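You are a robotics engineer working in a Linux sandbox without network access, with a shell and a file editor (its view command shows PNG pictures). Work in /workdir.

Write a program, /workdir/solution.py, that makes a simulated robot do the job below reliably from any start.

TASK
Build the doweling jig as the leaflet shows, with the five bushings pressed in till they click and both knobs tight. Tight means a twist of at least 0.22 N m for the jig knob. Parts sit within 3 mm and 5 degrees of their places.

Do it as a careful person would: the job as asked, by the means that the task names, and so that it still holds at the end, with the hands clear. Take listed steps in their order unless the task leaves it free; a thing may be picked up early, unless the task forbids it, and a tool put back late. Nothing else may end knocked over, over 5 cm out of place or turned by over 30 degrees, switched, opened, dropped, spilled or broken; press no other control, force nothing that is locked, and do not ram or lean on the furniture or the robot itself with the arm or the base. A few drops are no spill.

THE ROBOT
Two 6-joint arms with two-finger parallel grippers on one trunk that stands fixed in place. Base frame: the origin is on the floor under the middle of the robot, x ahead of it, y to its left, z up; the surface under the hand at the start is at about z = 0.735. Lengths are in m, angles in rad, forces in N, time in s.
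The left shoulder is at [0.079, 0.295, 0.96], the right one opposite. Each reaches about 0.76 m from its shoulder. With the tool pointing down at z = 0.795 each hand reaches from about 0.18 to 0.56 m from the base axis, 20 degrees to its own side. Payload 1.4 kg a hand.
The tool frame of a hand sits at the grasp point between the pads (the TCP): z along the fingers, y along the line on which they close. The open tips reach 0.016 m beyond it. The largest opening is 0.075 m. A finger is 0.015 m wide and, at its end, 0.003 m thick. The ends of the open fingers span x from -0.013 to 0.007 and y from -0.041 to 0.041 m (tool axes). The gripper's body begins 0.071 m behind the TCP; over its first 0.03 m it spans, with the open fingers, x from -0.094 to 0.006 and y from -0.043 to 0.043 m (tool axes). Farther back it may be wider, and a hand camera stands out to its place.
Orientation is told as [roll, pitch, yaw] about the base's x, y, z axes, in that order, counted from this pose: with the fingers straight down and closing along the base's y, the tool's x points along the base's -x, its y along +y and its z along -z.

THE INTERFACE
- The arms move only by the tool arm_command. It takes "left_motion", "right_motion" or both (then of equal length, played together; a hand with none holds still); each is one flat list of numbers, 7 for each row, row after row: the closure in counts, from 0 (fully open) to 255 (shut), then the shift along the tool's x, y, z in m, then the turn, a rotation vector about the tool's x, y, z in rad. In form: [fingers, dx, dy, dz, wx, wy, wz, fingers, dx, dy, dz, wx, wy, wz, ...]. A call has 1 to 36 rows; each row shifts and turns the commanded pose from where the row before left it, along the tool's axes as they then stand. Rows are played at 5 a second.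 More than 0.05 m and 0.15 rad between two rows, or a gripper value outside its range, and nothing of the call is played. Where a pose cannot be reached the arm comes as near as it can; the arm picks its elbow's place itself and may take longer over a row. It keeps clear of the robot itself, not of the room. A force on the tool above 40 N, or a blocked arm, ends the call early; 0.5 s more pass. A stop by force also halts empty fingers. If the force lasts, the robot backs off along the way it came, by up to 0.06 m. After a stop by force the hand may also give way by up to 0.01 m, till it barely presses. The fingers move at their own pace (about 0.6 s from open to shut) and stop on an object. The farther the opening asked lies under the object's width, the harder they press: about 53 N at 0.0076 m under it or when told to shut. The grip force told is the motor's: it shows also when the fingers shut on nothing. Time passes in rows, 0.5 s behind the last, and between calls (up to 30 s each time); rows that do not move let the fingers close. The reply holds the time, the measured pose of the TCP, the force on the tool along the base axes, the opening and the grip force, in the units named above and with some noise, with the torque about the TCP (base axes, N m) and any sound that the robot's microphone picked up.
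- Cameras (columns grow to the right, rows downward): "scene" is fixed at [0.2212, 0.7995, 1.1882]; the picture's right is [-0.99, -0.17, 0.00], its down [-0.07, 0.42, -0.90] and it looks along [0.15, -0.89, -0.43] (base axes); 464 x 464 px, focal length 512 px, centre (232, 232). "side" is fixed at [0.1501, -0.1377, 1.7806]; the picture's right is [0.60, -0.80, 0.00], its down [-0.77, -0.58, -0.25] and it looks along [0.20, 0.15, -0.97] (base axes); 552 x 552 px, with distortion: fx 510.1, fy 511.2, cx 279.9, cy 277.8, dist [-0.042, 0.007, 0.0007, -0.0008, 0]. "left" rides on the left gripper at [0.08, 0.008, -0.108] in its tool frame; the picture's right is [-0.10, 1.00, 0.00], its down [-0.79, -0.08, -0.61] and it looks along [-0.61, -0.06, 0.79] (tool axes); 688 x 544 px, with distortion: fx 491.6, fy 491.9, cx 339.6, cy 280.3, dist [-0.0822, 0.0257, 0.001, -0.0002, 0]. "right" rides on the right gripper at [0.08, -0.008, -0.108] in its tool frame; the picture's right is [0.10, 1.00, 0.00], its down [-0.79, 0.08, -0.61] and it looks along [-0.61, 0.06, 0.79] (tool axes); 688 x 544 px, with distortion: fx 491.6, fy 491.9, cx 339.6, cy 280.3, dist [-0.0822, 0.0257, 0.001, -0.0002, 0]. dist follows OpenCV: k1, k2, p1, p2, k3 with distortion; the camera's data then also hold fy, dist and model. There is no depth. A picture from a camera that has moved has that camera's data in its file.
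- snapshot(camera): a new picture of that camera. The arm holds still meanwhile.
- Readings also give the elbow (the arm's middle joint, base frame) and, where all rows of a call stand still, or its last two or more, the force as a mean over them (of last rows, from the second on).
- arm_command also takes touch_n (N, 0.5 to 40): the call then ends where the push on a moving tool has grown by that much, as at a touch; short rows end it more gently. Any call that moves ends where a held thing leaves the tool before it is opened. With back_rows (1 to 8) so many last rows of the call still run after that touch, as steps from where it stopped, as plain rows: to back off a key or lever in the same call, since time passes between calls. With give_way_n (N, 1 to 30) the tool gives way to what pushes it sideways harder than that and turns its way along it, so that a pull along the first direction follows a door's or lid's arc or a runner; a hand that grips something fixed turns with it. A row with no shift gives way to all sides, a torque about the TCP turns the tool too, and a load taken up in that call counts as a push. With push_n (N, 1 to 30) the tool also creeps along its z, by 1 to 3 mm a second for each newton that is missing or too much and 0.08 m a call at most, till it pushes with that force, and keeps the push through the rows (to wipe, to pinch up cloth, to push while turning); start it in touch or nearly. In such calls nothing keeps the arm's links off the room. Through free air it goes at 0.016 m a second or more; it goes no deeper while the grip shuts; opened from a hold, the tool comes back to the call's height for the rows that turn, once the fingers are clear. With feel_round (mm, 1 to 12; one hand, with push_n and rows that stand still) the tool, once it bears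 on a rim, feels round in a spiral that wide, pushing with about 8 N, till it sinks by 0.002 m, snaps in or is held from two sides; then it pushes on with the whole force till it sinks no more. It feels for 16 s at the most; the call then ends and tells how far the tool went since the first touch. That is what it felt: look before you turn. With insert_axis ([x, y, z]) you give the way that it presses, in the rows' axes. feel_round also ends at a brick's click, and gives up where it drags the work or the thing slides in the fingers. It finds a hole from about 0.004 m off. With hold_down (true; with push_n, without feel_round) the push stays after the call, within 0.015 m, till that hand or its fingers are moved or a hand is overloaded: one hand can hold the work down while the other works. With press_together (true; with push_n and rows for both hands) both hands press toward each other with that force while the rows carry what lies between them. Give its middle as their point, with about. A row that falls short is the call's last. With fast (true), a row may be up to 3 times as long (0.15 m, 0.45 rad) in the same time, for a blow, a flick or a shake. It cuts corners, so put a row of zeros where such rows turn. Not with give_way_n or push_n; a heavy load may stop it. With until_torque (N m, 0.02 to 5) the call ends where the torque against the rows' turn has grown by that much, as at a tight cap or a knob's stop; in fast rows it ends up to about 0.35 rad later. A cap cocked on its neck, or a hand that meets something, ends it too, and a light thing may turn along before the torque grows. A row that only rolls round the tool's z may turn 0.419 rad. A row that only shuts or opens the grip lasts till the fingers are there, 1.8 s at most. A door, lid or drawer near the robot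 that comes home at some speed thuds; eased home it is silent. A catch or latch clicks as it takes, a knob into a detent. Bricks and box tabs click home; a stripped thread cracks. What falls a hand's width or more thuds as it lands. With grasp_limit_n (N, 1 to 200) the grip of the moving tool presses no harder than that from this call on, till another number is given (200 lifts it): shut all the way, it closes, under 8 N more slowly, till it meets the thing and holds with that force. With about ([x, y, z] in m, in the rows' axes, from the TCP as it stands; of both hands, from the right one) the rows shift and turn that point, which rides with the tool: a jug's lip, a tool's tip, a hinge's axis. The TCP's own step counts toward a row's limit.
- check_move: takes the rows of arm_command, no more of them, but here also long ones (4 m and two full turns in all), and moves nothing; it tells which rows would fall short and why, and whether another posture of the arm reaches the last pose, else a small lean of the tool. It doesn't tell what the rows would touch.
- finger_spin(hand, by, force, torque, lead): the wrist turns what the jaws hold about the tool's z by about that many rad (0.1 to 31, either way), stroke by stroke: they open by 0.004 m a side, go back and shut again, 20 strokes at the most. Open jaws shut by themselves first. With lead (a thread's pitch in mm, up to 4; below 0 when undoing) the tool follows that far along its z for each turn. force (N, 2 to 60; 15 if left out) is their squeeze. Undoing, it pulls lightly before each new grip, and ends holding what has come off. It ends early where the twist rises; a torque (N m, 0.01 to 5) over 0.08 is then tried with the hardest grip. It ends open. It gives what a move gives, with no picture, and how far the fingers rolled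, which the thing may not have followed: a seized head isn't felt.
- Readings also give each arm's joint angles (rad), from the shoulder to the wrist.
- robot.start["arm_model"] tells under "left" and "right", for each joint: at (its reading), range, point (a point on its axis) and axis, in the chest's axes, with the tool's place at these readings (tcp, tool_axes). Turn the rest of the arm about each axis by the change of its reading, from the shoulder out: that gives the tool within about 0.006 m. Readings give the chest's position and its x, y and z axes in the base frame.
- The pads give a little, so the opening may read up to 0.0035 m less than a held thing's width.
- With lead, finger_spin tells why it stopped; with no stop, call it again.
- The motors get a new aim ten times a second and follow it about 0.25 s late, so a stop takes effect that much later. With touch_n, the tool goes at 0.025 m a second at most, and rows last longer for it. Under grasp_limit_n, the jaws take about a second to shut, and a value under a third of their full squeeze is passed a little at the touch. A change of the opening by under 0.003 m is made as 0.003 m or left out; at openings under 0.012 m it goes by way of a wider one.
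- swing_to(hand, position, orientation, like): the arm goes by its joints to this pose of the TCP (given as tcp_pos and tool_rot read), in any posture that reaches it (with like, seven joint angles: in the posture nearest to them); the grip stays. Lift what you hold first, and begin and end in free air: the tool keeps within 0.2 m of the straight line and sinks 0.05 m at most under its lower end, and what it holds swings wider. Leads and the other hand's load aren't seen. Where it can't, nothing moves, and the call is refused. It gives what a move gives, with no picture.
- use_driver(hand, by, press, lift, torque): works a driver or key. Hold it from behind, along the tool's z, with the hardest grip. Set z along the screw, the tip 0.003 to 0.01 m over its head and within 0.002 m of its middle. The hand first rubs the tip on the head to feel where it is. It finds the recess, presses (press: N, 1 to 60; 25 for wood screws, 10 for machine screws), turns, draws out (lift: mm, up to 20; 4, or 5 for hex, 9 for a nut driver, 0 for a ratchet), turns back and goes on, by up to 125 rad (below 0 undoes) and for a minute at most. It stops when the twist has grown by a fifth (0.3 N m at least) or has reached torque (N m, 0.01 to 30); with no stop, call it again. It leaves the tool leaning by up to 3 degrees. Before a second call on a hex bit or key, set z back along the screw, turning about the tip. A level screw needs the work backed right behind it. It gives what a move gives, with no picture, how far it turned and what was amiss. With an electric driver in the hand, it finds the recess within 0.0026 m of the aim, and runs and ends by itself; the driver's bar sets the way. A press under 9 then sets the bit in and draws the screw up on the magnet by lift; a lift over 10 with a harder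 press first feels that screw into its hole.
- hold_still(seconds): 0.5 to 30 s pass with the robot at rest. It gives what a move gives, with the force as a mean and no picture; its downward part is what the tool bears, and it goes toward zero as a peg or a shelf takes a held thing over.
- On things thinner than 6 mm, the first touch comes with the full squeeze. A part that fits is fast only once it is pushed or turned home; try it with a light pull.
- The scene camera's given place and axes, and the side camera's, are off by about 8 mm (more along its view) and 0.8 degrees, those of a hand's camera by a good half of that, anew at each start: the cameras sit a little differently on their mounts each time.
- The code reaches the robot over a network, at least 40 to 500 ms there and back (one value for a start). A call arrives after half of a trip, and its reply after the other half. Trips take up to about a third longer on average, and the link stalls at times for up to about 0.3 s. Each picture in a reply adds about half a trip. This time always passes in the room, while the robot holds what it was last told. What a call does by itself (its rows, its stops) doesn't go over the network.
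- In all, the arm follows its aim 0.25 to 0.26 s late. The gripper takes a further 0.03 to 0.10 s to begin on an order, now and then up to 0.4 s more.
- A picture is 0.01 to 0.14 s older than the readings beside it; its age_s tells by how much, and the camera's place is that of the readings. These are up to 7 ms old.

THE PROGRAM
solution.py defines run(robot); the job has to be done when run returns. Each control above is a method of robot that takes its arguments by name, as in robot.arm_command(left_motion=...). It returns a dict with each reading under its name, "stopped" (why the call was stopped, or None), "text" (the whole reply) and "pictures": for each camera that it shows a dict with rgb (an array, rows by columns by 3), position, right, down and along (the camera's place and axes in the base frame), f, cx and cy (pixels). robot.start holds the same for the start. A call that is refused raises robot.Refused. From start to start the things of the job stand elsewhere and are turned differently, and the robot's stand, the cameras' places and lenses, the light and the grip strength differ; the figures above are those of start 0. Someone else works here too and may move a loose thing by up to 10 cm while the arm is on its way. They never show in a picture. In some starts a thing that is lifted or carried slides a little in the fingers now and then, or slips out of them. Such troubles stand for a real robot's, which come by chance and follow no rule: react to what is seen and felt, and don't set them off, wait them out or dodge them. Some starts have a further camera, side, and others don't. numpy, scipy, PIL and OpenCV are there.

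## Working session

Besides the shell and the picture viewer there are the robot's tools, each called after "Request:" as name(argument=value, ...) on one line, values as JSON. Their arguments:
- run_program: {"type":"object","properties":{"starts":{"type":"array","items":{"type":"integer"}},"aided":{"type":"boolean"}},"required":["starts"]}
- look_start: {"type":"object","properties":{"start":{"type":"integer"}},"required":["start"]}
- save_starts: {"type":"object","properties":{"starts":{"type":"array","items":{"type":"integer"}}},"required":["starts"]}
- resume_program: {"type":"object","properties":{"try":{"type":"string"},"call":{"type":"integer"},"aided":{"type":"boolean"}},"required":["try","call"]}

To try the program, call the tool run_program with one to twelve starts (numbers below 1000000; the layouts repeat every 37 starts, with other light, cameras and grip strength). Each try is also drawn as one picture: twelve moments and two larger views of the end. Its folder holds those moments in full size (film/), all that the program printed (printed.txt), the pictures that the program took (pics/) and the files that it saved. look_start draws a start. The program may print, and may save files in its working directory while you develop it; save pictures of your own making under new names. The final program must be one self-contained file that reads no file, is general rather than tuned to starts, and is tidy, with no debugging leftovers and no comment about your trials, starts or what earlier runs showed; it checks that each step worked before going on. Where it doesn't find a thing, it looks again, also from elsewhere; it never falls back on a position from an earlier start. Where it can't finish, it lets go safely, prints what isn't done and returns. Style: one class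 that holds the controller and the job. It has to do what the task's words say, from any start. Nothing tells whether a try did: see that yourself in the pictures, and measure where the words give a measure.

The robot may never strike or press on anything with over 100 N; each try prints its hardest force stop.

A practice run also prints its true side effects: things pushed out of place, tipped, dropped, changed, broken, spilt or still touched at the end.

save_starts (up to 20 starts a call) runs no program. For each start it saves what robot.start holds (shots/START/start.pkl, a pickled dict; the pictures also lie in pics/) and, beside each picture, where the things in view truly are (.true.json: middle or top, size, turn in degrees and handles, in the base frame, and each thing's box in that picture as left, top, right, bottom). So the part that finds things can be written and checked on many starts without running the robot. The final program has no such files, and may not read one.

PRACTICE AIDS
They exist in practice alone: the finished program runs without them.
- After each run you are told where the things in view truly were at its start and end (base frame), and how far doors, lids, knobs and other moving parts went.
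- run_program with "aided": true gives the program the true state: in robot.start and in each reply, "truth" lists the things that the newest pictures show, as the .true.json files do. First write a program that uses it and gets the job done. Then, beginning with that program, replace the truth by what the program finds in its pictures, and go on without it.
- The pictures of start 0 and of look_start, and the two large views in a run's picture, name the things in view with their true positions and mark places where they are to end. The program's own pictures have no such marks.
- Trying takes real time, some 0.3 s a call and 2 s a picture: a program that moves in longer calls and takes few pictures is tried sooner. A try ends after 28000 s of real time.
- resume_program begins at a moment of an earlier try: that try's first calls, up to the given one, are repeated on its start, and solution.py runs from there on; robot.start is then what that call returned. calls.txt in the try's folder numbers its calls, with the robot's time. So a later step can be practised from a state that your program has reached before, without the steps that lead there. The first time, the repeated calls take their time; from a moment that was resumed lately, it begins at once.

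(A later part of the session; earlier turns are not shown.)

Request:
run_program(starts=[3,77,71,27,65,55,45,47,49,50,51,53], aided=true)

```text
start 3: the program ran to its end; ended at 494 s after 292 calls; force stops 0; side effects: none; picture: runs/023_start3/film.png
truly, at the start (base frame, m): jig bed middle [0.582, -0.09, 0.79], turned -97.0 degrees; jig fence middle [0.683, -0.102, 0.751], turned -96.0 degrees; jig stop middle [0.69, -0.32, 0.749], turned -162.0 degrees; guide bar middle [0.424, -0.109, 0.745], turned 69.0 degrees; turned spacer middle [0.521, 0.197, 0.755], turned 164.0 degrees; thick jig washer middle [0.443, -0.294, 0.739], turned -137.0 degrees; turned spacer middle [0.488, 0.276, 0.755], turned 32.0 degrees; thick jig washer middle [0.365, -0.305, 0.739], turned 50.0 degrees; small drill bushing middle [0.478, 0.136, 0.743], turned -145.0 degrees; medium drill bushing middle [0.5, 0.084, 0.744], turned -94.0 degrees; large drill bushing middle [0.725, 0.097, 0.748], turned -112.0 degrees; medium drill bushing middle [0.718, -0.223, 0.744], turned -29.0 degrees; small drill bushing middle [0.582, 0.203, 0.743], turned 95.0 degrees; jig knob middle [0.554, -0.291, 0.748], turned 177.0 degrees; jig knob middle [0.494, -0.392, 0.748], turned 39.0 degrees; raised panel middle [0.516, 0.41, 0.746], turned -93.0 degrees
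truly, at the end (base frame, m): jig bed middle [0.581, -0.09, 0.79], turned -96.0 degrees; jig fence middle [0.609, -0.093, 0.783], turned -96.0 degrees; jig stop middle [0.574, -0.019, 0.781], turned -96.0 degrees; guide bar middle [0.573, -0.089, 0.817], turned -96.0 degrees; turned spacer middle [0.562, -0.199, 0.787], turned 94.0 degrees; thick jig washer middle [0.443, -0.294, 0.739], turned -137.0 degrees; turned spacer middle [0.585, 0.02, 0.787], turned 73.0 degrees; thick jig washer middle [0.365, -0.305, 0.739], turned 50.0 degrees; small drill bushing middle [0.58, -0.027, 0.825], turned 159.0 degrees; medium drill bushing middle [0.5, 0.084, 0.744], turned -94.0 degrees; large drill bushing middle [0.725, 0.097, 0.748], turned -112.0 degrees; medium drill bushing middle [0.718, -0.223, 0.744], turned -29.0 degrees; small drill bushing middle [0.582, 0.203, 0.743], turned 95.0 degrees; jig knob middle [0.554, -0.291, 0.748], turned 177.0 degrees; jig knob middle [0.494, -0.392, 0.748], turned 39.0 degrees; raised panel middle [0.516, 0.41, 0.746], turned -93.0 degrees
Trying again: the spacer is not where it was.
Trying again: no hand can press the small bushing.
Trying again: no hand can press the small bushing.
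Trying again: no hand can press the small bushing.
Trying again: no hand can press the small bushing.
Trying again: no hand can press the small bushing.
Trying again: no hand can press the small bushing.
Trying again: no hand can press the small bushing.
Trying again: no hand can press the small bushing.
Trying again: no hand can press the small bushing.
Trying again: no hand can press the small bushing.
Trying again: no hand can press the small bushing.
Stopped: no hand can press the small bushing.
Not done: small bushing, medium bushing, large bushing, medium bushing, small bushing, washer, washer, knob, knob.

start 77: the program ran to its end; ended at 641 s after 304 calls; force stops 0; side effects: none; picture: runs/023_start77/film.png
truly, at the start (base frame, m): jig bed middle [0.582, -0.09, 0.79], turned -97.0 degrees; jig fence middle [0.683, -0.102, 0.751], turned -96.0 degrees; jig stop middle [0.69, -0.32, 0.749], turned -162.0 degrees; guide bar middle [0.424, -0.109, 0.745], turned 69.0 degrees; turned spacer middle [0.521, 0.197, 0.755], turned 164.0 degrees; thick jig washer middle [0.443, -0.294, 0.739], turned -137.0 degrees; turned spacer middle [0.488, 0.276, 0.755], turned 32.0 degrees; thick jig washer middle [0.365, -0.305, 0.739], turned 50.0 degrees; small drill bushing middle [0.478, 0.136, 0.743], turned -145.0 degrees; medium drill bushing middle [0.5, 0.084, 0.744], turned -94.0 degrees; large drill bushing middle [0.725, 0.097, 0.748], turned -112.0 degrees; medium drill bushing middle [0.718, -0.223, 0.744], turned -29.0 degrees; small drill bushing middle [0.582, 0.203, 0.743], turned 95.0 degrees; jig knob middle [0.554, -0.291, 0.748], turned 177.0 degrees; jig knob middle [0.494, -0.392, 0.748], turned 39.0 degrees; raised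 panel middle [0.516, 0.41, 0.746], turned -93.0 degrees
truly, at the end (base frame, m): jig bed middle [0.582, -0.091, 0.79], turned -97.0 degrees; jig fence middle [0.609, -0.094, 0.783], turned -96.0 degrees; jig stop middle [0.574, -0.02, 0.781], turned -97.0 degrees; guide bar middle [0.573, -0.09, 0.817], turned -97.0 degrees; turned spacer middle [0.561, -0.199, 0.787], turned 98.0 degrees; thick jig washer middle [0.443, -0.294, 0.739], turned -137.0 degrees; turned spacer middle [0.586, 0.019, 0.787], turned 72.0 degrees; thick jig washer middle [0.365, -0.305, 0.739], turned 50.0 degrees; small drill bushing middle [0.581, -0.028, 0.825], turned 133.0 degrees; medium drill bushing middle [0.5, 0.084, 0.744], turned -94.0 degrees; large drill bushing middle [0.725, 0.097, 0.748], turned -112.0 degrees; medium drill bushing middle [0.718, -0.223, 0.744], turned -29.0 degrees; small drill bushing middle [0.582, 0.203, 0.743], turned 95.0 degrees; jig knob middle [0.554, -0.291, 0.748], turned 177.0 degrees; jig knob middle [0.494, -0.392, 0.748], turned 39.0 degrees; raised panel middle [0.516, 0.41, 0.746], turned -93.0 degrees
Trying again: the spacer is not where it was.
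Trying again: something is in the way of the left hand.
Trying again: no hand can press the small bushing.
Trying again: no hand can press the small bushing.
Trying again: no hand can press the small bushing.
Trying again: no hand can press the small bushing.
Trying again: no hand can press the small bushing.
Trying again: no hand can press the small bushing.
Trying again: no hand can press the small bushing.
Trying again: no hand can press the small bushing.
Trying again: no hand can press the small bushing.
Trying again: no hand can press the small bushing.
Stopped: no hand can press the small bushing.
Not done: small bushing, medium bushing, large bushing, medium bushing, small bushing, washer, washer, knob, knob.

start 71: the program ran to its end; ended at 1356 s after 675 calls; force stops 0; side effects: none; picture: runs/023_start71/film.png
truly, at the start (base frame, m): jig bed middle [0.532, -0.14, 0.79], turned -97.0 degrees; jig fence middle [0.655, -0.124, 0.751], turned -85.0 degrees; jig stop middle [0.463, -0.354, 0.749], turned 152.0 degrees; guide bar middle [0.408, -0.119, 0.745], turned -97.0 degrees; turned spacer middle [0.458, 0.196, 0.755], turned 89.0 degrees; thick jig washer middle [0.557, -0.406, 0.739], turned -74.0 degrees; turned spacer middle [0.392, 0.052, 0.755], turned -83.0 degrees; thick jig washer middle [0.358, -0.424, 0.739], turned 155.0 degrees; small drill bushing middle [0.415, 0.196, 0.743], turned 60.0 degrees; medium drill bushing middle [0.701, 0.132, 0.744], turned 40.0 degrees; large drill bushing middle [0.47, 0.081, 0.748], turned 114.0 degrees; medium drill bushing middle [0.705, 0.194, 0.744], turned 99.0 degrees; small drill bushing middle [0.519, 0.196, 0.743], turned 96.0 degrees; jig knob middle [0.391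, -0.316, 0.748], turned -125.0 degrees; jig knob middle [0.64, -0.402, 0.748], turned -159.0 degrees; raised panel middle [0.466, 0.36, 0.746], turned -93.0 degrees
truly, at the end (base frame, m): jig bed middle [0.532, -0.14, 0.79], turned -97.0 degrees; jig fence middle [0.559, -0.144, 0.783], turned -96.0 degrees; jig stop middle [0.524, -0.069, 0.781], turned 83.0 degrees; guide bar middle [0.523, -0.139, 0.817], turned -97.0 degrees; turned spacer middle [0.511, -0.249, 0.787], turned -93.0 degrees; thick jig washer middle [0.557, -0.406, 0.739], turned -74.0 degrees; turned spacer middle [0.536, -0.03, 0.787], turned -121.0 degrees; thick jig washer middle [0.358, -0.424, 0.739], turned 155.0 degrees; small drill bushing middle [0.53, -0.077, 0.824], turned 139.0 degrees; medium drill bushing middle [0.149, -0.056, 0.055], turned -26.0 degrees; large drill bushing middle [0.523, -0.139, 0.824], turned 93.0 degrees; medium drill bushing middle [0.527, -0.106, 0.824], turned -108.0 degrees; small drill bushing middle [0.519, 0.196, 0.743], turned 96.0 degrees; jig knob middle [0.391, -0.316, 0.748], turned -125.0 degrees; jig knob middle [0.64, -0.402, 0.748], turned -159.0 degrees; raised panel middle [0.466, 0.36, 0.746], turned -93.0 degrees
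Trying again: the medium bushing slipped out.
Trying again: no medium bushing was found.
Trying again: no medium bushing was found.
Trying again: no medium bushing was found.
Trying again: no medium bushing was found.
Trying again: no medium bushing was found.
Trying again: no medium bushing was found.
Trying again: no medium bushing was found.
Trying again: no medium bushing was found.
Trying again: no medium bushing was found.
Trying again: no medium bushing was found.
Trying again: no medium bushing was found.
Stopped: no medium bushing was found.
Not done: medium bushing, small bushing, washer, washer, knob, knob.

start 27: the program ran to its end; ended at 1331 s after 737 calls; force stops 0; side effects: none; picture: runs/023_start27/film.png
truly, at the start (base frame, m): jig bed middle [0.531, -0.24, 0.79], turned -97.0 degrees; jig fence middle [0.649, -0.222, 0.751], turned -105.0 degrees; jig stop middle [0.67, -0.354, 0.749], turned -77.0 degrees; guide bar middle [0.402, -0.221, 0.745], turned -91.0 degrees; turned spacer middle [0.339, -0.305, 0.755], turned -45.0 degrees; thick jig washer middle [0.583, -0.503, 0.739], turned -166.0 degrees; turned spacer middle [0.676, -0.099, 0.755], turned 53.0 degrees; thick jig washer middle [0.528, -0.507, 0.739], turned 6.0 degrees; small drill bushing middle [0.516, 0.019, 0.743], turned -36.0 degrees; medium drill bushing middle [0.667, -0.033, 0.744], turned -56.0 degrees; large drill bushing middle [0.385, -0.025, 0.748], turned -151.0 degrees; medium drill bushing middle [0.503, 0.105, 0.744], turned 1.0 degrees; small drill bushing middle [0.438, 0.097, 0.743], turned 176.0 degrees; jig knob middle [0.394, -0.467, 0.748], turned 177.0 degrees; jig knob middle [0.466, -0.596, 0.748], turned -132.0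 degrees; knob stile middle [0.465, 0.477, 0.756], turned 83.0 degrees
truly, at the end (base frame, m): jig bed middle [0.533, -0.241, 0.79], turned -95.0 degrees; jig fence middle [0.56, -0.244, 0.783], turned -95.0 degrees; jig stop middle [0.525, -0.17, 0.781], turned -96.0 degrees; guide bar middle [0.524, -0.241, 0.817], turned -95.0 degrees; turned spacer middle [0.535, -0.131, 0.787], turned 83.0 degrees; thick jig washer middle [0.514, -0.35, 0.831], turned -145.0 degrees; turned spacer middle [0.515, -0.35, 0.787], turned 93.0 degrees; thick jig washer middle [0.535, -0.131, 0.831], turned 45.0 degrees; small drill bushing middle [0.53, -0.179, 0.824], turned 144.0 degrees; medium drill bushing middle [0.521, -0.274, 0.824], turned -95.0 degrees; large drill bushing middle [0.524, -0.241, 0.824], turned 173.0 degrees; medium drill bushing middle [0.527, -0.208, 0.824], turned -82.0 degrees; small drill bushing middle [0.519, -0.303, 0.824], turned -104.0 degrees; jig knob middle [0.535, -0.131, 0.848], turned 100.0 degrees; jig knob middle [0.514, -0.35, 0.848], turned -125.0 degrees; knob stile middle [0.465, 0.477, 0.756], turned 83.0 degrees
The jig is built.

start 65: the program ran to its end; ended at 1584 s after 884 calls; force stops 0; side effects: none; picture: runs/023_start65/film.png
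truly, at the start (base frame, m): jig bed middle [0.481, -0.24, 0.79], turned -97.0 degrees; jig fence middle [0.598, -0.186, 0.751], turned -88.0 degrees; jig stop middle [0.438, -0.477, 0.749], turned -117.0 degrees; guide bar middle [0.362, -0.227, 0.745], turned -98.0 degrees; turned spacer middle [0.382, 0.003, 0.755], turned -146.0 degrees; thick jig washer middle [0.282, -0.345, 0.739], turned 147.0 degrees; turned spacer middle [0.428, 0.081, 0.755], turned 170.0 degrees; thick jig washer middle [0.607, -0.396, 0.739], turned 107.0 degrees; small drill bushing middle [0.291, -0.281, 0.743], turned 15.0 degrees; medium drill bushing middle [0.706, 0.006, 0.744], turned 173.0 degrees; large drill bushing middle [0.296, -0.161, 0.748], turned 102.0 degrees; medium drill bushing middle [0.647, 0.0, 0.744], turned -51.0 degrees; small drill bushing middle [0.637, -0.273, 0.743], turned -94.0 degrees; jig knob middle [0.52, -0.486, 0.748], turned 156.0 degrees; jig knob middle [0.349, -0.409, 0.748], turned 175.0 degrees; knob stile middle [0.415, 0.477, 0.756], turned 83.0 degrees
truly, at the end (base frame, m): jig bed middle [0.482, -0.239, 0.79], turned -96.0 degrees; jig fence middle [0.509, -0.242, 0.783], turned -96.0 degrees; jig stop middle [0.474, -0.169, 0.781], turned -96.0 degrees; guide bar middle [0.473, -0.239, 0.817], turned -96.0 degrees; turned spacer middle [0.484, -0.129, 0.787], turned 45.0 degrees; thick jig washer middle [0.484, -0.129, 0.831], turned 30.0 degrees; turned spacer middle [0.463, -0.348, 0.787], turned 104.0 degrees; thick jig washer middle [0.462, -0.348, 0.831], turned 117.0 degrees; small drill bushing middle [0.479, -0.177, 0.824], turned 157.0 degrees; medium drill bushing middle [0.47, -0.272, 0.824], turned 40.0 degrees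; large drill bushing middle [0.473, -0.239, 0.824], turned 82.0 degrees; medium drill bushing middle [0.476, -0.206, 0.824], turned -106.0 degrees; small drill bushing middle [0.467, -0.3, 0.824], turned -113.0 degrees; jig knob middle [0.463, -0.348, 0.848], turned 6.0 degrees; jig knob middle [0.484, -0.129, 0.848], turned -170.0 degrees; knob stile middle [0.415, 0.477, 0.756], turned 83.0 degrees
Trying again: the medium bushing has turned.
Trying again: no hand could bring the medium bushing from where it lay.
Trying again: no hand could bring the medium bushing from where it lay.
Trying again: the knob slipped out.
The jig is built.

start 55: the program ran to its end; ended at 1566 s after 902 calls; force stops 0; side effects: none; picture: runs/023_start55/film.png
truly, at the start (base frame, m): jig bed middle [0.532, -0.19, 0.79], turned -97.0 degrees; jig fence middle [0.635, -0.151, 0.751], turned 92.0 degrees; jig stop middle [0.447, -0.457, 0.749], turned 137.0 degrees; guide bar middle [0.4, -0.19, 0.745], turned -89.0 degrees; turned spacer middle [0.335, -0.248, 0.755], turned -67.0 degrees; thick jig washer middle [0.675, -0.296, 0.739], turned -62.0 degrees; turned spacer middle [0.492, 0.03, 0.755], turned 68.0 degrees; thick jig washer middle [0.525, -0.517, 0.739], turned -179.0 degrees; small drill bushing middle [0.649, 0.105, 0.743], turned 78.0 degrees; medium drill bushing middle [0.457, 0.119, 0.744], turned 150.0 degrees; large drill bushing middle [0.392, 0.069, 0.748], turned 118.0 degrees; medium drill bushing middle [0.594, 0.149, 0.744], turned -119.0 degrees; small drill bushing middle [0.411, 0.117, 0.743], turned 177.0 degrees; jig knob middle [0.367, -0.443, 0.748], turned 71.0 degrees; jig knob middle [0.606, -0.38, 0.748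], turned -37.0 degrees; knob stile middle [0.465, 0.527, 0.756], turned 83.0 degrees
truly, at the end (base frame, m): jig bed middle [0.53, -0.19, 0.79], turned -96.0 degrees; jig fence middle [0.557, -0.194, 0.783], turned 84.0 degrees; jig stop middle [0.523, -0.119, 0.781], turned 84.0 degrees; guide bar middle [0.521, -0.19, 0.817], turned -96.0 degrees; turned spacer middle [0.534, -0.08, 0.787], turned -119.0 degrees; thick jig washer middle [0.509, -0.299, 0.831], turned -53.0 degrees; turned spacer middle [0.509, -0.298, 0.787], turned 34.0 degrees; thick jig washer middle [0.534, -0.08, 0.831], turned -133.0 degrees; small drill bushing middle [0.514, -0.251, 0.824], turned -79.0 degrees; medium drill bushing middle [0.525, -0.157, 0.824], turned -85.0 degrees; large drill bushing middle [0.521, -0.19, 0.824], turned -7.0 degrees; medium drill bushing middle [0.518, -0.223, 0.824], turned -105.0 degrees; small drill bushing middle [0.528, -0.128, 0.824], turned 163.0 degrees; jig knob middle [0.534, -0.08, 0.848], turned 169.0 degrees; jig knob middle [0.51, -0.299, 0.848], turned -75.0 degrees; knob stile middle [0.465, 0.527, 0.756], turned 83.0 degrees
Trying again: the stop is not where it was.
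Trying again: the large bushing slipped out.
The jig is built.

start 45: the program ran to its end; ended at 449 s after 270 calls; force stops 0; side effects: none; picture: runs/023_start45/film.png
truly, at the start (base frame, m): jig bed middle [0.482, -0.14, 0.79], turned -97.0 degrees; jig fence middle [0.603, -0.084, 0.751], turned -108.0 degrees; jig stop middle [0.664, -0.379, 0.749], turned 21.0 degrees; guide bar middle [0.356, -0.115, 0.745], turned -94.0 degrees; turned spacer middle [0.569, 0.199, 0.755], turned -18.0 degrees; thick jig washer middle [0.397, -0.475, 0.739], turned 116.0 degrees; turned spacer middle [0.373, 0.136, 0.755], turned -82.0 degrees; thick jig washer middle [0.556, -0.376, 0.739], turned -124.0 degrees; small drill bushing middle [0.421, 0.215, 0.743], turned 142.0 degrees; medium drill bushing middle [0.634, 0.18, 0.744], turned 15.0 degrees; large drill bushing middle [0.412, 0.058, 0.748], turned -180.0 degrees; medium drill bushing middle [0.439, 0.142, 0.744], turned 129.0 degrees; small drill bushing middle [0.293, -0.071, 0.743], turned -24.0 degrees; jig knob middle [0.416, -0.348, 0.748], turned -63.0 degrees; jig knob middle [0.324, -0.301, 0.748], turned 169.0 degrees; raised panel middle [0.416, 0.36, 0.746], turned -93.0 degrees
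truly, at the end (base frame, m): jig bed middle [0.482, -0.14, 0.79], turned -97.0 degrees; jig fence middle [0.509, -0.144, 0.783], turned -96.0 degrees; jig stop middle [0.475, -0.069, 0.781], turned 83.0 degrees; guide bar middle [0.473, -0.14, 0.817], turned -96.0 degrees; turned spacer middle [0.462, -0.249, 0.787], turned -50.0 degrees; thick jig washer middle [0.397, -0.475, 0.739], turned 116.0 degrees; turned spacer middle [0.486, -0.03, 0.787], turned -103.0 degrees; thick jig washer middle [0.556, -0.376, 0.739], turned -124.0 degrees; small drill bushing middle [0.421, 0.215, 0.743], turned 142.0 degrees; medium drill bushing middle [0.634, 0.18, 0.744], turned 15.0 degrees; large drill bushing middle [0.412, 0.058, 0.748], turned -180.0 degrees; medium drill bushing middle [0.439, 0.142, 0.744], turned 129.0 degrees; small drill bushing middle [0.293, -0.071, 0.743], turned -24.0 degrees; jig knob middle [0.422, -0.351, 0.748], turned -65.0 degrees; jig knob middle [0.324, -0.301, 0.748], turned 169.0 degrees; raised panel middle [0.416, 0.36, 0.746], turned -93.0 degrees
Trying again: test: toppled the stop.
Trying again: test: toppled the fence.
Trying again: something is in the way of the right hand.
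[True, True, True, True, True]

start 47: the program ran to its end; ended at 610 s after 394 calls; force stops 0; side effects: dj bar is still touched; picture: runs/023_start47/film.png
truly, at the start (base frame, m): jig bed middle [0.432, -0.19, 0.79], turned -97.0 degrees; jig fence middle [0.545, -0.186, 0.751], turned -97.0 degrees; jig stop middle [0.297, -0.367, 0.749], turned 88.0 degrees; guide bar middle [0.312, -0.165, 0.745], turned -88.0 degrees; turned spacer middle [0.559, -0.027, 0.755], turned 175.0 degrees; thick jig washer middle [0.407, -0.432, 0.739], turned -52.0 degrees; turned spacer middle [0.45, 0.148, 0.755], turned 84.0 degrees; thick jig washer middle [0.521, -0.487, 0.739], turned -54.0 degrees; small drill bushing middle [0.233, -0.2, 0.743], turned -176.0 degrees; medium drill bushing middle [0.391, 0.037, 0.744], turned 113.0 degrees; large drill bushing middle [0.36, 0.08, 0.748], turned 8.0 degrees; medium drill bushing middle [0.324, 0.037, 0.744], turned 149.0 degrees; small drill bushing middle [0.526, 0.148, 0.743], turned -53.0 degrees; jig knob middle [0.334, -0.421, 0.748], turned 166.0 degrees; jig knob middle [0.474, -0.421, 0.748], turned -147.0 degrees; bushing holder middle [0.478, 0.043, 0.748], turned -97.0 degrees
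truly, at the end (base frame, m): jig bed middle [0.431, -0.189, 0.79], turned -96.0 degrees; jig fence middle [0.459, -0.192, 0.783], turned 84.0 degrees; jig stop middle [0.424, -0.118, 0.781], turned 84.0 degrees; guide bar middle [0.289, -0.173, 0.748], turned -86.0 degrees; turned spacer middle [0.412, -0.298, 0.787], turned 92.0 degrees; thick jig washer middle [0.407, -0.432, 0.739], turned -52.0 degrees; turned spacer middle [0.435, -0.079, 0.787], turned 106.0 degrees; thick jig washer middle [0.521, -0.487, 0.739], turned -54.0 degrees; small drill bushing middle [0.233, -0.198, 0.743], turned 132.0 degrees; medium drill bushing middle [0.391, 0.037, 0.744], turned 113.0 degrees; large drill bushing middle [0.36, 0.08, 0.748], turned 8.0 degrees; medium drill bushing middle [0.324, 0.037, 0.744], turned 149.0 degrees; small drill bushing middle [0.526, 0.148, 0.743], turned -53.0 degrees; jig knob middle [0.334, -0.421, 0.748], turned 166.0 degrees; jig knob middle [0.48, -0.424, 0.748], turned -148.0 degrees; bushing holder middle [0.478, 0.043, 0.748], turned -97.0 degrees
Trying again: something is in the way of the right hand.
Trying again: test: toppled the fence.
Trying again: the fence would not go to its place.
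Trying again: the fence is not where it was.
Trying again: something is in the way of the right hand.
Trying again: something is in the way of the right hand.
Trying again: something is in the way of the right hand.
Trying again: something is in the way of the right hand.
Trying again: something is in the way of the right hand.
Trying again: something is in the way of the right hand.
Trying again: something is in the way of the right hand.
Trying again: something is in the way of the right hand.
Trying again: something is in the way of the right hand.
Trying again: something is in the way of the right hand.
Trying again: something is in the way of the right hand.
FAILED bar something is in the way of the right hand
ther exception occurred:

Traceback (most recent call last):
  File "solution.py", line 2205, in run
    try: J.build()
         ~~~~~~~^^
  File "solution.py", line 2199, in build
    if s.carried: s.put_down(s.carried,s.carried.origin)
                  ~~~~~~~~~~^^^^^^^^^^^^^^^^^^^^^^^^^^^^
  File "solution.py", line 1704, in put_down
    self.settle(hand, aim(0.008), 2 * MM, 3 * MM, place(part.frame, leading_points(part.kind)))
    ~~~~~~~~~~~^^^^^^^^^^^^^^^^^^^^^^^^^^^^^^^^^^^^^^^^^^^^^^^^^^^^^^^^^^^^^^^^^^^^^^^^^^^^^^^^
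  File "solution.py", line 1347, in settle
    raise Mishap(f"something is in the way of the {hand} hand")
<run_path>.Mishap: something is in the way of the right hand

start 49: the program ran to its end; ended at 646 s after 332 calls; force stops 0; side effects: none; picture: runs/023_start49/film.png
truly, at the start (base frame, m): jig bed middle [0.432, -0.04, 0.79], turned -97.0 degrees; jig fence middle [0.54, -0.085, 0.751], turned -91.0 degrees; jig stop middle [0.424, -0.241, 0.749], turned 76.0 degrees; guide bar middle [0.264, -0.04, 0.745], turned -104.0 degrees; turned spacer middle [0.368, 0.267, 0.755], turned -76.0 degrees; thick jig washer middle [0.254, -0.292, 0.739], turned -56.0 degrees; turned spacer middle [0.323, 0.141, 0.755], turned 33.0 degrees; thick jig washer middle [0.544, -0.337, 0.739], turned -34.0 degrees; small drill bushing middle [0.33, 0.324, 0.743], turned 17.0 degrees; medium drill bushing middle [0.571, 0.059, 0.744], turned -68.0 degrees; large drill bushing middle [0.58, -0.106, 0.748], turned 104.0 degrees; medium drill bushing middle [0.57, 0.115, 0.744], turned -151.0 degrees; small drill bushing middle [0.586, 0.208, 0.743], turned 38.0 degrees; jig knob middle [0.34, -0.294, 0.748], turned 29.0 degrees; jig knob middle [0.523, -0.239, 0.748], turned -175.0 degrees; bushing holder middle [0.478, 0.193, 0.748], turned -97.0 degrees
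truly, at the end (base frame, m): jig bed middle [0.432, -0.04, 0.79], turned -97.0 degrees; jig fence middle [0.459, -0.044, 0.783], turned -97.0 degrees; jig stop middle [0.425, 0.031, 0.781], turned 83.0 degrees; guide bar middle [0.303, -0.168, 0.745], turned 154.0 degrees; turned spacer middle [0.436, 0.07, 0.787], turned -115.0 degrees; thick jig washer middle [0.254, -0.292, 0.739], turned -56.0 degrees; turned spacer middle [0.411, -0.149, 0.787], turned 145.0 degrees; thick jig washer middle [0.544, -0.337, 0.739], turned -34.0 degrees; small drill bushing middle [0.33, 0.324, 0.743], turned 17.0 degrees; medium drill bushing middle [0.573, 0.06, 0.744], turned -18.0 degrees; large drill bushing middle [0.58, -0.106, 0.748], turned 104.0 degrees; medium drill bushing middle [0.57, 0.115, 0.744], turned -151.0 degrees; small drill bushing middle [0.586, 0.208, 0.743], turned 38.0 degrees; jig knob middle [0.34, -0.294, 0.748], turned 29.0 degrees; jig knob middle [0.523, -0.239, 0.748], turned -175.0 degrees; raised panel middle [0.366, 0.46, 0.746], turned -93.0 degrees
Trying again: test: toppled the stop.
Trying again: the fence is not where it was.
Trying again: something is in the way of the right hand.
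Trying again: test: toppled the bar.
Trying again: the bar is not where it was.
Trying again: the bar lies the other way up.
Trying again: the bar does not end where it did.
Trying again: the bar lies the other way up.
Trying again: no hand could bring the bar from where it lay.
Trying again: the bar lies the other way up.
Trying again: the bar does not end where it did.
Trying again: the bar lies the other way up.
Trying again: no hand could bring the bar from where it lay.
Trying again: the bar lies the other way up.
FAILED bar the bar does not end where it did
[True, True, True, True, False]

start 50: the program ran to its end; ended at 522 s after 319 calls; force stops 0; side effects: none; picture: runs/023_start50/film.png
truly, at the start (base frame, m): jig bed middle [0.482, -0.14, 0.79], turned -97.0 degrees; jig fence middle [0.619, -0.212, 0.751], turned -95.0 degrees; jig stop middle [0.367, -0.379, 0.749], turned 46.0 degrees; guide bar middle [0.362, -0.127, 0.745], turned -98.0 degrees; turned spacer middle [0.3, 0.059, 0.755], turned 12.0 degrees; thick jig washer middle [0.293, -0.066, 0.739], turned 126.0 degrees; turned spacer middle [0.598, -0.052, 0.755], turned -2.0 degrees; thick jig washer middle [0.58, -0.391, 0.739], turned 1.0 degrees; small drill bushing middle [0.512, 0.086, 0.743], turned -36.0 degrees; medium drill bushing middle [0.351, 0.037, 0.744], turned -132.0 degrees; large drill bushing middle [0.406, 0.09, 0.748], turned -111.0 degrees; medium drill bushing middle [0.427, 0.212, 0.744], turned 166.0 degrees; small drill bushing middle [0.348, 0.111, 0.743], turned 149.0 degrees; jig knob middle [0.562, -0.448, 0.748], turned -94.0 degrees; jig knob middle [0.284, -0.149, 0.748], turned 80.0 degrees; bushing holder middle [0.567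, 0.092, 0.748], turned -85.0 degrees
truly, at the end (base frame, m): jig bed middle [0.482, -0.14, 0.79], turned -96.0 degrees; jig fence middle [0.509, -0.144, 0.783], turned -97.0 degrees; jig stop middle [0.475, -0.069, 0.781], turned 82.0 degrees; guide bar middle [0.474, -0.14, 0.817], turned 83.0 degrees; turned spacer middle [0.487, -0.03, 0.787], turned -29.0 degrees; thick jig washer middle [0.293, -0.066, 0.739], turned 126.0 degrees; turned spacer middle [0.461, -0.249, 0.787], turned 16.0 degrees; thick jig washer middle [0.58, -0.391, 0.739], turned 1.0 degrees; small drill bushing middle [0.512, 0.086, 0.743], turned -36.0 degrees; medium drill bushing middle [0.35, 0.038, 0.744], turned 178.0 degrees; large drill bushing middle [0.406, 0.09, 0.748], turned -111.0 degrees; medium drill bushing middle [0.427, 0.212, 0.744], turned 166.0 degrees; small drill bushing middle [0.348, 0.111, 0.743], turned 149.0 degrees; jig knob middle [0.562, -0.448, 0.748], turned -94.0 degrees; jig knob middle [0.284, -0.149, 0.748], turned 80.0 degrees; raised panel middle [0.416, 0.36, 0.746], turned -93.0 degrees
Trying again: test: toppled the stop.
Trying again: test: toppled the fence.
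Trying again: test: toppled the bar.
Trying again: the bar lies the other way up.
Trying again: something is in the way of the left hand.
[True, True, True, True, True]

start 51: the program ran to its end; ended at 430 s after 265 calls; force stops 0; side effects: none; picture: runs/023_start51/film.png
truly, at the start (base frame, m): jig bed middle [0.432, -0.14, 0.79], turned -97.0 degrees; jig fence middle [0.541, -0.19, 0.751], turned -101.0 degrees; jig stop middle [0.515, -0.325, 0.749], turned 111.0 degrees; guide bar middle [0.312, -0.127, 0.745], turned -98.0 degrees; turned spacer middle [0.293, 0.1, 0.755], turned -123.0 degrees; thick jig washer middle [0.254, -0.371, 0.739], turned -139.0 degrees; turned spacer middle [0.243, -0.005, 0.755], turned -150.0 degrees; thick jig washer middle [0.279, -0.307, 0.739], turned 39.0 degrees; small drill bushing middle [0.307, 0.035, 0.743], turned 173.0 degrees; medium drill bushing middle [0.611, 0.075, 0.744], turned -76.0 degrees; large drill bushing middle [0.359, 0.065, 0.748], turned -27.0 degrees; medium drill bushing middle [0.322, 0.199, 0.744], turned 60.0 degrees; small drill bushing middle [0.536, 0.174, 0.743], turned -151.0 degrees; jig knob middle [0.238, -0.211, 0.748], turned 2.0 degrees; jig knob middle [0.342, -0.401, 0.748], turned -25.0 degrees; bushing holder middle [0.511, 0.089, 0.748], turned -88.0 degrees
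truly, at the end (base frame, m): jig bed middle [0.432, -0.14, 0.79], turned -96.0 degrees; jig fence middle [0.46, -0.143, 0.783], turned -96.0 degrees; jig stop middle [0.424, -0.069, 0.781], turned -96.0 degrees; guide bar middle [0.424, -0.138, 0.817], turned -97.0 degrees; turned spacer middle [0.412, -0.248, 0.787], turned -163.0 degrees; thick jig washer middle [0.254, -0.371, 0.739], turned -139.0 degrees; turned spacer middle [0.437, -0.029, 0.787], turned 32.0 degrees; thick jig washer middle [0.279, -0.307, 0.739], turned 39.0 degrees; small drill bushing middle [0.35, -0.003, 0.743], turned 49.0 degrees; medium drill bushing middle [0.611, 0.075, 0.744], turned -76.0 degrees; large drill bushing middle [0.345, 0.053, 0.745], turned -50.0 degrees; medium drill bushing middle [0.32, 0.2, 0.744], turned 110.0 degrees; small drill bushing middle [0.536, 0.174, 0.743], turned -151.0 degrees; jig knob middle [0.238, -0.211, 0.748], turned 2.0 degrees; jig knob middle [0.342, -0.401, 0.748], turned -25.0 degrees; raised panel middle [0.366, 0.36, 0.746], turned -93.0 degrees
Trying again: the stop is not where it was.
Trying again: test: toppled the stop.
Trying again: test: toppled the fence.
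Trying again: test: toppled the bar.
[True, True, True, True, True]

start 53: the program ran to its end; ended at 370 s after 245 calls; force stops 0; side effects: none; picture: runs/023_start53/film.png
truly, at the start (base frame, m): jig bed middle [0.382, -0.19, 0.79], turned -97.0 degrees; jig fence middle [0.501, -0.328, 0.751], turned -98.0 degrees; jig stop middle [0.238, -0.362, 0.749], turned -56.0 degrees; guide bar middle [0.262, -0.177, 0.745], turned -98.0 degrees; turned spacer middle [0.258, 0.076, 0.755], turned 13.0 degrees; thick jig washer middle [0.432, -0.463, 0.739], turned -175.0 degrees; turned spacer middle [0.533, 0.058, 0.755], turned 120.0 degrees; thick jig washer middle [0.246, -0.462, 0.739], turned 91.0 degrees; small drill bushing middle [0.53, 0.124, 0.743], turned -153.0 degrees; medium drill bushing middle [0.486, -0.107, 0.744], turned -180.0 degrees; large drill bushing middle [0.323, 0.086, 0.748], turned 127.0 degrees; medium drill bushing middle [0.289, 0.003, 0.744], turned -79.0 degrees; small drill bushing middle [0.525, -0.178, 0.743], turned -16.0 degrees; jig knob middle [0.182, -0.278, 0.748], turned -30.0 degrees; jig knob middle [0.333, -0.44, 0.748], turned 75.0 degrees; bushing holder middle [0.428, 0.043, 0.748], turned -97.0 degrees
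truly, at the end (base frame, m): jig bed middle [0.382, -0.19, 0.79], turned -96.0 degrees; jig fence middle [0.41, -0.193, 0.783], turned -96.0 degrees; jig stop middle [0.375, -0.119, 0.781], turned -96.0 degrees; guide bar middle [0.374, -0.189, 0.817], turned -97.0 degrees; turned spacer middle [0.386, -0.08, 0.787], turned 1.0 degrees; thick jig washer middle [0.432, -0.463, 0.739], turned -175.0 degrees; turned spacer middle [0.361, -0.299, 0.787], turned -18.0 degrees; thick jig washer middle [0.246, -0.462, 0.739], turned 91.0 degrees; small drill bushing middle [0.53, 0.124, 0.743], turned -153.0 degrees; medium drill bushing middle [0.486, -0.107, 0.744], turned -180.0 degrees; large drill bushing middle [0.323, 0.086, 0.748], turned 127.0 degrees; medium drill bushing middle [0.289, 0.003, 0.744], turned -79.0 degrees; small drill bushing middle [0.525, -0.178, 0.743], turned -16.0 degrees; jig knob middle [0.182, -0.278, 0.748], turned -30.0 degrees; jig knob middle [0.333, -0.44, 0.748], turned 75.0 degrees; raised panel middle [0.316, 0.31, 0.746], turned -93.0 degrees
Trying again: test: toppled the stop.
Trying again: test: toppled the fence.
Trying again: something is in the way of the right hand.
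[True, True, True, True, True]
```

```bash
cd /workdir; grep -n "slipped" runs/023_start71/notes.txt | head; n=$(grep -n "MISHAP the medium bushing slipped" runs/023_start71/notes.txt | head -1 | cut -d: -f1); sed -n "$((n-22)),$((n+14))p" runs/023_start71/notes.txt | cut -c1-220; cat tmp/slips.py
```

```text
170:[294 553s] MISHAP the medium bushing slipped out
[269 476s]   sight bed 0.87 in tool [-0.88 -0.49 -0.29] [ 0.03 -0.07  0.04]
[269 476s]   sight stop 0.86 in tool [-0.07 -0.09 -0.05] [-0.03  0.04  0.01]
[269 476s]   sight spacer 0.00 in tool [0. 0. 0.] [0. 0. 0.]
[269 476s]   sight spacer 0.00 in tool [0. 0. 0.] [0. 0. 0.]
[269 476s]   sight bar 0.91 in tool [ 0.19 -0.02  0.09] [-0.04 -0.06 -0.02]
[269 476s]   sight small bushing 0.91 in tool [-0.44 -0.01  1.03] [ 0.   -0.01 -0.  ]
[272 484s]   sight bed 0.87 in tool [ 0.34 -0.43 -0.05] [ 0.1  -0.04  0.36]
[272 484s]   sight stop 0.83 in tool [-0.23  0.19  0.39] [0.04 0.04 0.05]
[272 484s]   sight spacer 0.00 in tool [0. 0. 0.] [0. 0. 0.]
[272 484s]   sight spacer 0.00 in tool [0. 0. 0.] [0. 0. 0.]
[272 484s]   sight bar 0.84 in tool [-0.02 -0.43 -0.85] [-0.03  0.11 -0.05]
[272 484s]   sight small bushing 0.77 in tool [ 0.17 -0.46  0.51] [-0.01  0.01  0.  ]
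[276 492s]   press 8 [0.7, -0.2, 7.0] [-1.    0.29 -1.8 ] lean 28
[277 493s]   press 16 [-1.3, -0.7, 15.3] [-2.29 -0.54 -4.67] lean 28
[278 495s]   ! arm_command None ['heard: snap']
[278 495s]   press 22 [0.1, 0.1, 20.6] [-4.46 -2.48 -8.18] lean 28
[279 497s] == checkpoint medium bushing
[279 497s] plan medium bushing left cost 9.2 stage [ 0.39 -0.01] lean 29>75 roll 0 aslant 0 29s
[283 536s]   sight medium bushing 0.76 in tool [-0.16 -0.13  0.06] [ 0.02 -0.11 -0.06]
[283 536s]   refind medium bushing 0.9 TRUE [0.701, 0.132, 0.744] y40.0 t79
[293 549s]   picked medium bushing width 18.1/20 59.9
[294 553s]   ! arm_command stopped in row 16 (left hand): the held thing left the tool; the commanded pose is now the measured one ['heard: thud', 'stopped in row 16 (left hand): the held thing left the tool; the command
[294 553s] MISHAP the medium bushing slipped out
[295 554s]   ! arm_command None ['heard: thud, thud']
[300 565s]   look_at [ 0.4  -0.01  0.73] 0.2 ['right']
[304 573s]   look_at [0.5  0.09 0.73] 0.2 ['left']
[304 573s]    sightings [0.32 0.1 ] [('medium', 0.28), ('medium', 0.13), ('medium', 0.1)]
[307 580s]   look_at [0.33 0.1  0.74] 0.1 ['left']
[311 587s]   look_at [ 0.5  -0.11  0.73] 0.2 ['right']
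[314 591s]   look_at [ 0.3  -0.11  0.73] 0.2 ['right']
[314 591s]    sightings [ 0.29 -0.21] [('medium', 0.26), ('medium', 0.11), ('medium', 0.08)]
[314 591s]    sightings [ 0.31 -0.06] [('medium', 0.36), ('medium', 0.09), ('medium', 0.06)]
[314 591s]    sightings [ 0.31 -0.15] [('medium', 0.23), ('medium', 0.06), ('medium', 0.05)]
[314 591s]    sightings [ 0.31 -0.12] [('medium', 0.23), ('medium', 0.07), ('medium', 0.01)]
[317 597s]   look_at [ 0.31 -0.06  0.74] 0.1 ['right']
[320 601s]   look_at [ 0.29 -0.2   0.74] 0.1 ['right']
[323 605s]   look_at [0.3  0.09 0.73] 0.2 ['right']
exec(open('/workdir/dev/lab.py').read())
for d in sorted(glob.glob('/workdir/runs/0*')):
    run=os.path.basename(d)
    if not os.path.exists(d+'/log.pkl') or run<'013': continue
    try: L=load_log(run)
    except Exception as e: continue
    for i,(n,call,kw,o) in enumerate(L):
        if o.get('stopped') and 'left the tool' in o['stopped']:
            h='left' if 'left hand' in o['stopped'] else 'right'; p=np.array(o[h+'_tcp_pos'])
            a=L[i-1][3].get('truth') or []; b=L[min(i+2,len(L)-1)][3].get('truth') or []
            s=''
            if a:
                k=min(a,key=lambda t:norm(t['centre']-np.array(L[i-1][3][h+'_tcp_pos']))); c=[t for t in b if t['name']==k['name']]
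                s=f"{k['name']} {k['centre']} -> "+str([(t['centre'],t['tilt']) for t in c])
            print(run,n,o['stopped'][:18],len(kw[h+'_motion'])//7,p,s)
```

```bash
cd /workdir; grep -v "sight \(spacer\|stop\|bed\)" runs/023_start47/notes.txt | sed -n '18,125p' | cut -c1-230
```

```text
[18 20s] plan stop right cost 0.0 stage False lean 5>5 roll 0 aslant 0 1s
[22 57s]   refind stop 1.1 TRUE [0.297, -0.367, 0.749] y88.0 t0
[27 64s]   picked stop width 21.3/22 58.8
[27 64s] TOPPLE stop 0.01899397996621255 [ 0.52 -0.36  0.75]
[31 73s] MISHAP something is in the way of the right hand
[39 85s]   feed 3 calls from [-2.32 -0.41  8.75] [ 0.09  0.07 -0.  ] to [-1.37  1.41 -0.15] [-1.3, -0.3, 0.3] TRUE [0.294, -0.366, 0.749] y88.0 t0
[39 85s]    track stop bias [0. 0.] 5.9 2.8 0.0
[42 89s] plan stop right cost 0.0 stage False lean 5>5 roll 0 aslant 0 0s
[45 92s]   refind stop 1.34 TRUE [0.295, -0.367, 0.749] y88.0 t0
[52 100s]   picked stop width 21.3/22 58.7
[72 129s]   feed 10 calls from [-0.24 -0.39 17.38] [ 0.02  0.01 -0.01] to [ 1.13  1.02 -0.15] [0.5, 0.7, 0.5] TRUE [0.425, -0.119, 0.781] y84.0 t0
[72 129s]    track stop bias [0. 0.] 17.3 16.8 S(8.6,3.8)15.1 14.8 S(-1.6,1.1)12.2 11.0 S(1.8,-1.2)8.1 4.6 S(0.9,2.4)2.0 -0.1
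[76 133s] == checkpoint fence
[76 133s] plan fence right cost 0.8 stage False lean 25>25 roll 0 aslant 0 6s
[79 143s]   sight fence 0.94 in tool [ 1.46 -0.43 -1.55] [0.29 0.   0.52]
[79 143s]   refind fence 0.77 TRUE [0.545, -0.186, 0.751] y-97.0 t0
[84 150s]   picked fence width 19.2/20 59.3
[84 150s] TOPPLE fence 0.017400510304544634 [ 0.52 -0.36  0.75]
[90 160s] TOPPLED TRUE [0.535, -0.357, 0.751] y-89.0 t0
[90 160s] MISHAP test: toppled the fence
[95 166s]   look_at [ 0.52 -0.36  0.73] 0.2 ['right']
[95 166s]   found fence 1.15 [ 518.71 -367.93  735.  ]
[95 166s] plan fence right cost 0.8 stage False lean 25>25 roll 0 aslant 0 4s
[98 179s]   sight fence 0.69 in tool [ 0.95 -0.88 -1.55] [0.45 0.44 0.78]
[98 179s]   refind fence 0.41 TRUE [0.518, -0.26, 0.751] y-88.0 t0
[108 191s]   picked fence width 19.2/20 58.6
[111 199s]   sight fence 0.52 in tool [1.98 0.04 0.42] [-0.21 -0.17 -0.18]
[111 199s]   sight fence 0.53 in tool [ 2.79  0.04 -0.22] [-0.1  -0.23 -0.34]
[111 199s]   sight fence 0.60 in tool [ 2.09 -3.4   0.98] [ 6.29  1.05 -3.7 ]
[113 201s]   sight fence 0.50 in tool [ 1.62 -0.17  0.5 ] [-0.13 -0.15 -0.07]
[113 201s]   sight fence 0.50 in tool [2.01 0.01 1.7 ] [-0.24  0.94 -0.15]
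[113 201s]   sight fence 0.59 in tool [ 0.24 -3.51  0.6 ] [ 6.37  0.21 -3.62]
[126 224s]   feed 7 calls from [-1.09 -0.68 14.54] [-0.2   0.12  0.13] to [-2.   -3.73 12.98] [-1.3, 0.9, 0.1] TRUE [0.448, -0.283, 0.797] y84.0 t0
[126 224s]    track fence bias [0. 0.] 15.0 13.5 S(-0.5,0.7)13.5 S(-1.7,-5.7)13.5 S(-1.9,-2.2)13.5 S(-1.1,0.4)13.4 S(-2.0,-3.7)13.4
[130 228s]   sight fence 0.49 in tool [ 2.09 -0.    1.26] [-0.01  0.58 -0.26]
[130 228s]   sight fence 0.48 in tool [ 3.06 -0.15  2.77] [ 0.04  2.01 -0.18]
[130 228s]   sight fence 0.51 in tool [ 1.25 -2.9   3.2 ] [ 5.92  2.24 -3.8 ]
[134 232s]   sight fence 0.49 in tool [ 1.6  -0.12  0.96] [-0.03  0.23 -0.09]
[134 232s]   sight fence 0.53 in tool [ 3.36 -0.18  1.43] [ 0.14  1.09 -0.21]
[134 232s]   sight fence 0.59 in tool [ 2.47 -3.19  1.3 ] [ 6.02  1.39 -3.53]
[149 256s]   feed 8 calls from [ 0.19  0.08 16.35] [ 0.05 -0.08 -0.01] to [-0.65 -0.98 12.06] [0.9, -0.5, 2.2] TRUE [0.45, -0.283, 0.797] y84.0 t1
[149 256s]    track fence bias [0. 0.] 14.9 13.0 12.8 S(-2.1,-2.9)12.8 S(-1.8,0.4)12.9 S(-2.6,0.2)12.7 S(-2.4,-2.5)12.8 S(-0.7,-1.0)12.7
[153 259s]   sight fence 0.49 in tool [2.39 0.09 1.45] [-0.12  1.01 -0.13]
[153 259s]   sight fence 0.52 in tool [4.3  0.05 2.32] [ 0.09  2.31 -0.35]
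[153 259s]   sight fence 0.52 in tool [-0.68 -2.76 -1.35] [ 5.99 -1.56 -3.64]
[156 262s]   sight fence 0.48 in tool [ 2.27 -0.07  1.45] [-0.08  0.91 -0.01]
[156 262s]   sight fence 0.46 in tool [2.45 0.05 2.69] [ 0.25  1.9  -0.51]
[156 262s]   sight fence 0.60 in tool [ 3.65 -3.1   1.17] [ 5.89  1.82 -3.42]
[164 280s]   feed 8 calls from [-0.21 -0.04 17.  ] [ 0.09 -0.19 -0.2 ] to [-1.24 -0.29 12.14] [1.7, 0.5, 2.9] TRUE [0.45, -0.283, 0.797] y84.0 t1
[164 280s]    track fence bias [0. 0.] 14.1 13.1 12.9 S(-0.6,-1.9)12.7 S(-0.8,0.1)12.7 S(-2.2,1.1)12.8 S(-1.4,-2.0)12.7 S(-1.2,-0.3)12.6
[168 284s]   sight fence 0.48 in tool [ 0.06 -0.18 -0.92] [-0.01 -1.29  0.07]
[168 284s]   sight fence 0.51 in tool [ 3.34 -0.12  1.92] [ 0.07  1.82 -0.06]
[168 284s]   sight fence 0.54 in tool [-0.99 -2.92 -2.76] [ 6.11 -2.35 -3.49]
[171 286s]   sight fence 0.44 in tool [ 1.14 -0.02 -0.15] [-0.03 -0.43 -0.06]
[171 286s]   sight fence 0.42 in tool [-0.73 -0.31 -1.22] [ 0.34 -1.71 -0.18]
[171 286s]   sight fence 0.55 in tool [-0.92 -3.15 -1.64] [ 6.14 -1.46 -3.34]
[181 307s]   feed 7 calls from [ 0.46 -0.24 15.05] [0.24 0.14 0.08] to [-1.7  -5.81 12.57] [-2.3, -0.2, 0.0] TRUE [0.447, -0.286, 0.798] y83.0 t1
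[181 307s]    track fence bias [0. 0.] 14.6 13.1 S(-0.3,-0.2)13.1 S(-2.2,-7.6)13.3 S(-2.7,-3.0)13.0 S(-1.8,-0.6)13.4 S(-1.7,-5.8)13.4
[185 310s]   sight fence 0.49 in tool [ 1.61 -0.09  0.76] [-0.01  0.41  0.  ]
[185 310s]   sight fence 0.45 in tool [ 2.36 -0.42  2.29] [-0.07  1.88  0.43]
[185 310s]   sight fence 0.60 in tool [ 3.4  -3.1   0.95] [ 5.95  1.77 -3.4 ]
[189 314s]   sight fence 0.48 in tool [ 1.12 -0.02  0.76] [-0.07  0.22 -0.  ]
[189 314s]   sight fence 0.44 in tool [ 0.55 -0.11  2.46] [0.01 1.3  0.01]
[189 314s]   sight fence 0.61 in tool [ 3.3  -3.23  0.12] [ 5.96  1.12 -3.23]
[204 339s]   feed 8 calls from [ 0.65  0.36 17.25] [ 0.18 -0.04 -0.09] to [-1.36 -1.78 12.52] [1.5, 1.0, 2.4] TRUE [0.449, -0.284, 0.797] y84.0 t1
[204 339s]    track fence bias [0. 0.] 16.7 13.9 13.3 S(0.3,-2.5)13.0 S(-1.0,0.6)12.9 S(-0.9,1.6)13.0 S(-0.3,-2.8)13.0 S(-1.4,-1.8)13.0
[206 341s] MISHAP the fence would not go to its place
[210 350s]   sight fence 0.38 in tool [0. 0. 0.] [0. 0. 0.]
[210 350s]   sight fence 0.41 in tool [ 2.8   0.17 -0.02] [-0.27  0.38  0.01]
[210 350s]   sight fence 0.50 in tool [ 1.46 -3.23  0.52] [ 6.05  0.97 -3.31]
[213 354s]   feed 2 calls from [-1.25 -0.31  6.37] [-0.28  0.12 -0.1 ] to [-1.94 -1.18  0.24] [-0.6, 1.4, 0.1] TRUE [0.517, -0.26, 0.751] y-88.0 t0
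[213 354s]    track fence bias [0. 0.] 3.5 0.3
[216 357s] plan fence right cost 1.1 stage False lean 5>5 roll 0 aslant 0 5s
[219 370s]   refind fence -0.01 TRUE [0.517, -0.26, 0.751] y-89.0 t0
[219 370s]   picked fence width 42.3/20 0.1
[219 370s] MISHAP the fence is not where it was
[224 375s]   look_at [ 0.5  -0.36  0.73] 0.2 ['right']
[224 375s]   found fence 1.01 [ 502.5 -268.5  735. ]
[224 375s] plan fence right cost 1.1 stage False lean 5>5 roll 0 aslant 0 7s
[227 390s]   sight fence 0.88 in tool [-0.35 -0.17  0.83] [ 0.04 -0.1   0.28]
[227 390s]   refind fence 0.95 TRUE [0.517, -0.26, 0.751] y-89.0 t0
[232 396s]   picked fence width 19.6/20 59.0
[235 403s]   sight fence 0.97 in tool [ 1.05 -0.08  0.33] [0.06 0.18 0.16]
[239 407s]   sight fence 0.96 in tool [ 1.06 -0.05  0.3 ] [0.01 0.19 0.14]
[253 434s]   feed 11 calls from [-0.68  0.29 16.77] [ 0.1  -0.03  0.17] to [-2.11 -1.63  0.31] [2.7, 0.9, -0.5] TRUE [0.459, -0.192, 0.783] y84.0 t1
[253 434s]    track fence bias [0. 0.] 16.4 15.4 S(3.4,4.5)15.1 S(-1.5,-0.8)13.4 12.0 S(-1.5,2.1)11.9 S(-0.5,-1.7)11.1 S(-2.7,0.3)7.3 5.4 S(-0.3,-1.0)4.6 S(-2.1,-1.6)0.8
[256 436s]   sight fence 0.96 in tool [-0.08  0.57 -0.52] [ 0.05  0.06 -0.26]
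[257 438s] == checkpoint spacer
[257 438s] plan spacer left cost 0.6 stage False lean 25>25 roll 0 aslant 0 1s
[261 448s]   refind spacer 1.24 TRUE [0.45, 0.148, 0.755] y84.0 t0
[268 457s]   picked spacer width 26.9/30 59.5
[288 480s]   feed 14 calls from [-0.44 -0.45 78.43] [ 0.   -0.01  0.29] to [ 1.72 -1.31  0.91] [-1.0, -0.8, -0.5] TRUE [0.436, -0.08, 0.788] y106.0 t1
[288 480s]    track spacer bias [0. 0.] 76.4 74.7 68.0 63.1 59.8 S(1.9,1.7)50.8 42.7 38.8 32.3 26.8 20.6 13.6 7.6 0.9
[292 485s] == checkpoint spacer
[292 485s] plan spacer right cost 1.0 stage False lean 25>25 roll 0 aslant 0 0s
[296 495s]   refind spacer 1.15 TRUE [0.559, -0.027, 0.755] y175.0 t0
[301 502s]   picked spacer width 28.7/30 59.6
[321 524s]   feed 15 calls from [ 0.18  0.2  79.6 ] [-0.07  0.12 -0.28] to [-0.9   0.18  0.91] [0.0, -0.5, -0.1] TRUE [0.411, -0.298, 0.788] y91.0 t0
[321 524s]    track spacer bias [0. 0.] 77.0 74.1 66.9 61.4 55.9 49.7 43.9 37.6 32.2 26.6 20.9 15.0 9.9 3.9 0.9
[325 529s] == checkpoint bar
[325 529s] plan bar right cost 0.0 stage False lean 0>0 roll 0 aslant 0 0s
[328 535s]   sight bar 0.97 in tool [ 0.17  0.12 -0.15] [ 0.01 -0.1  -0.  ]
[328 535s]   refind bar 1.09 TRUE [0.312, -0.165, 0.745] y-88.0 t0
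[333 542s]   picked bar width 37.4/38 59.3
[333 542s] TOPPLE bar -0.0011186155392434857 [ 0.53 -0.23  0.77]
[336 550s] MISHAP something is in the way of the right hand
[340 558s]   sight bar 0.91 in tool [ 0.65  0.04 -0.4 ] [ 0.04 -0.22  0.13]
[341 559s] MISHAP something is in the way of the right hand
```

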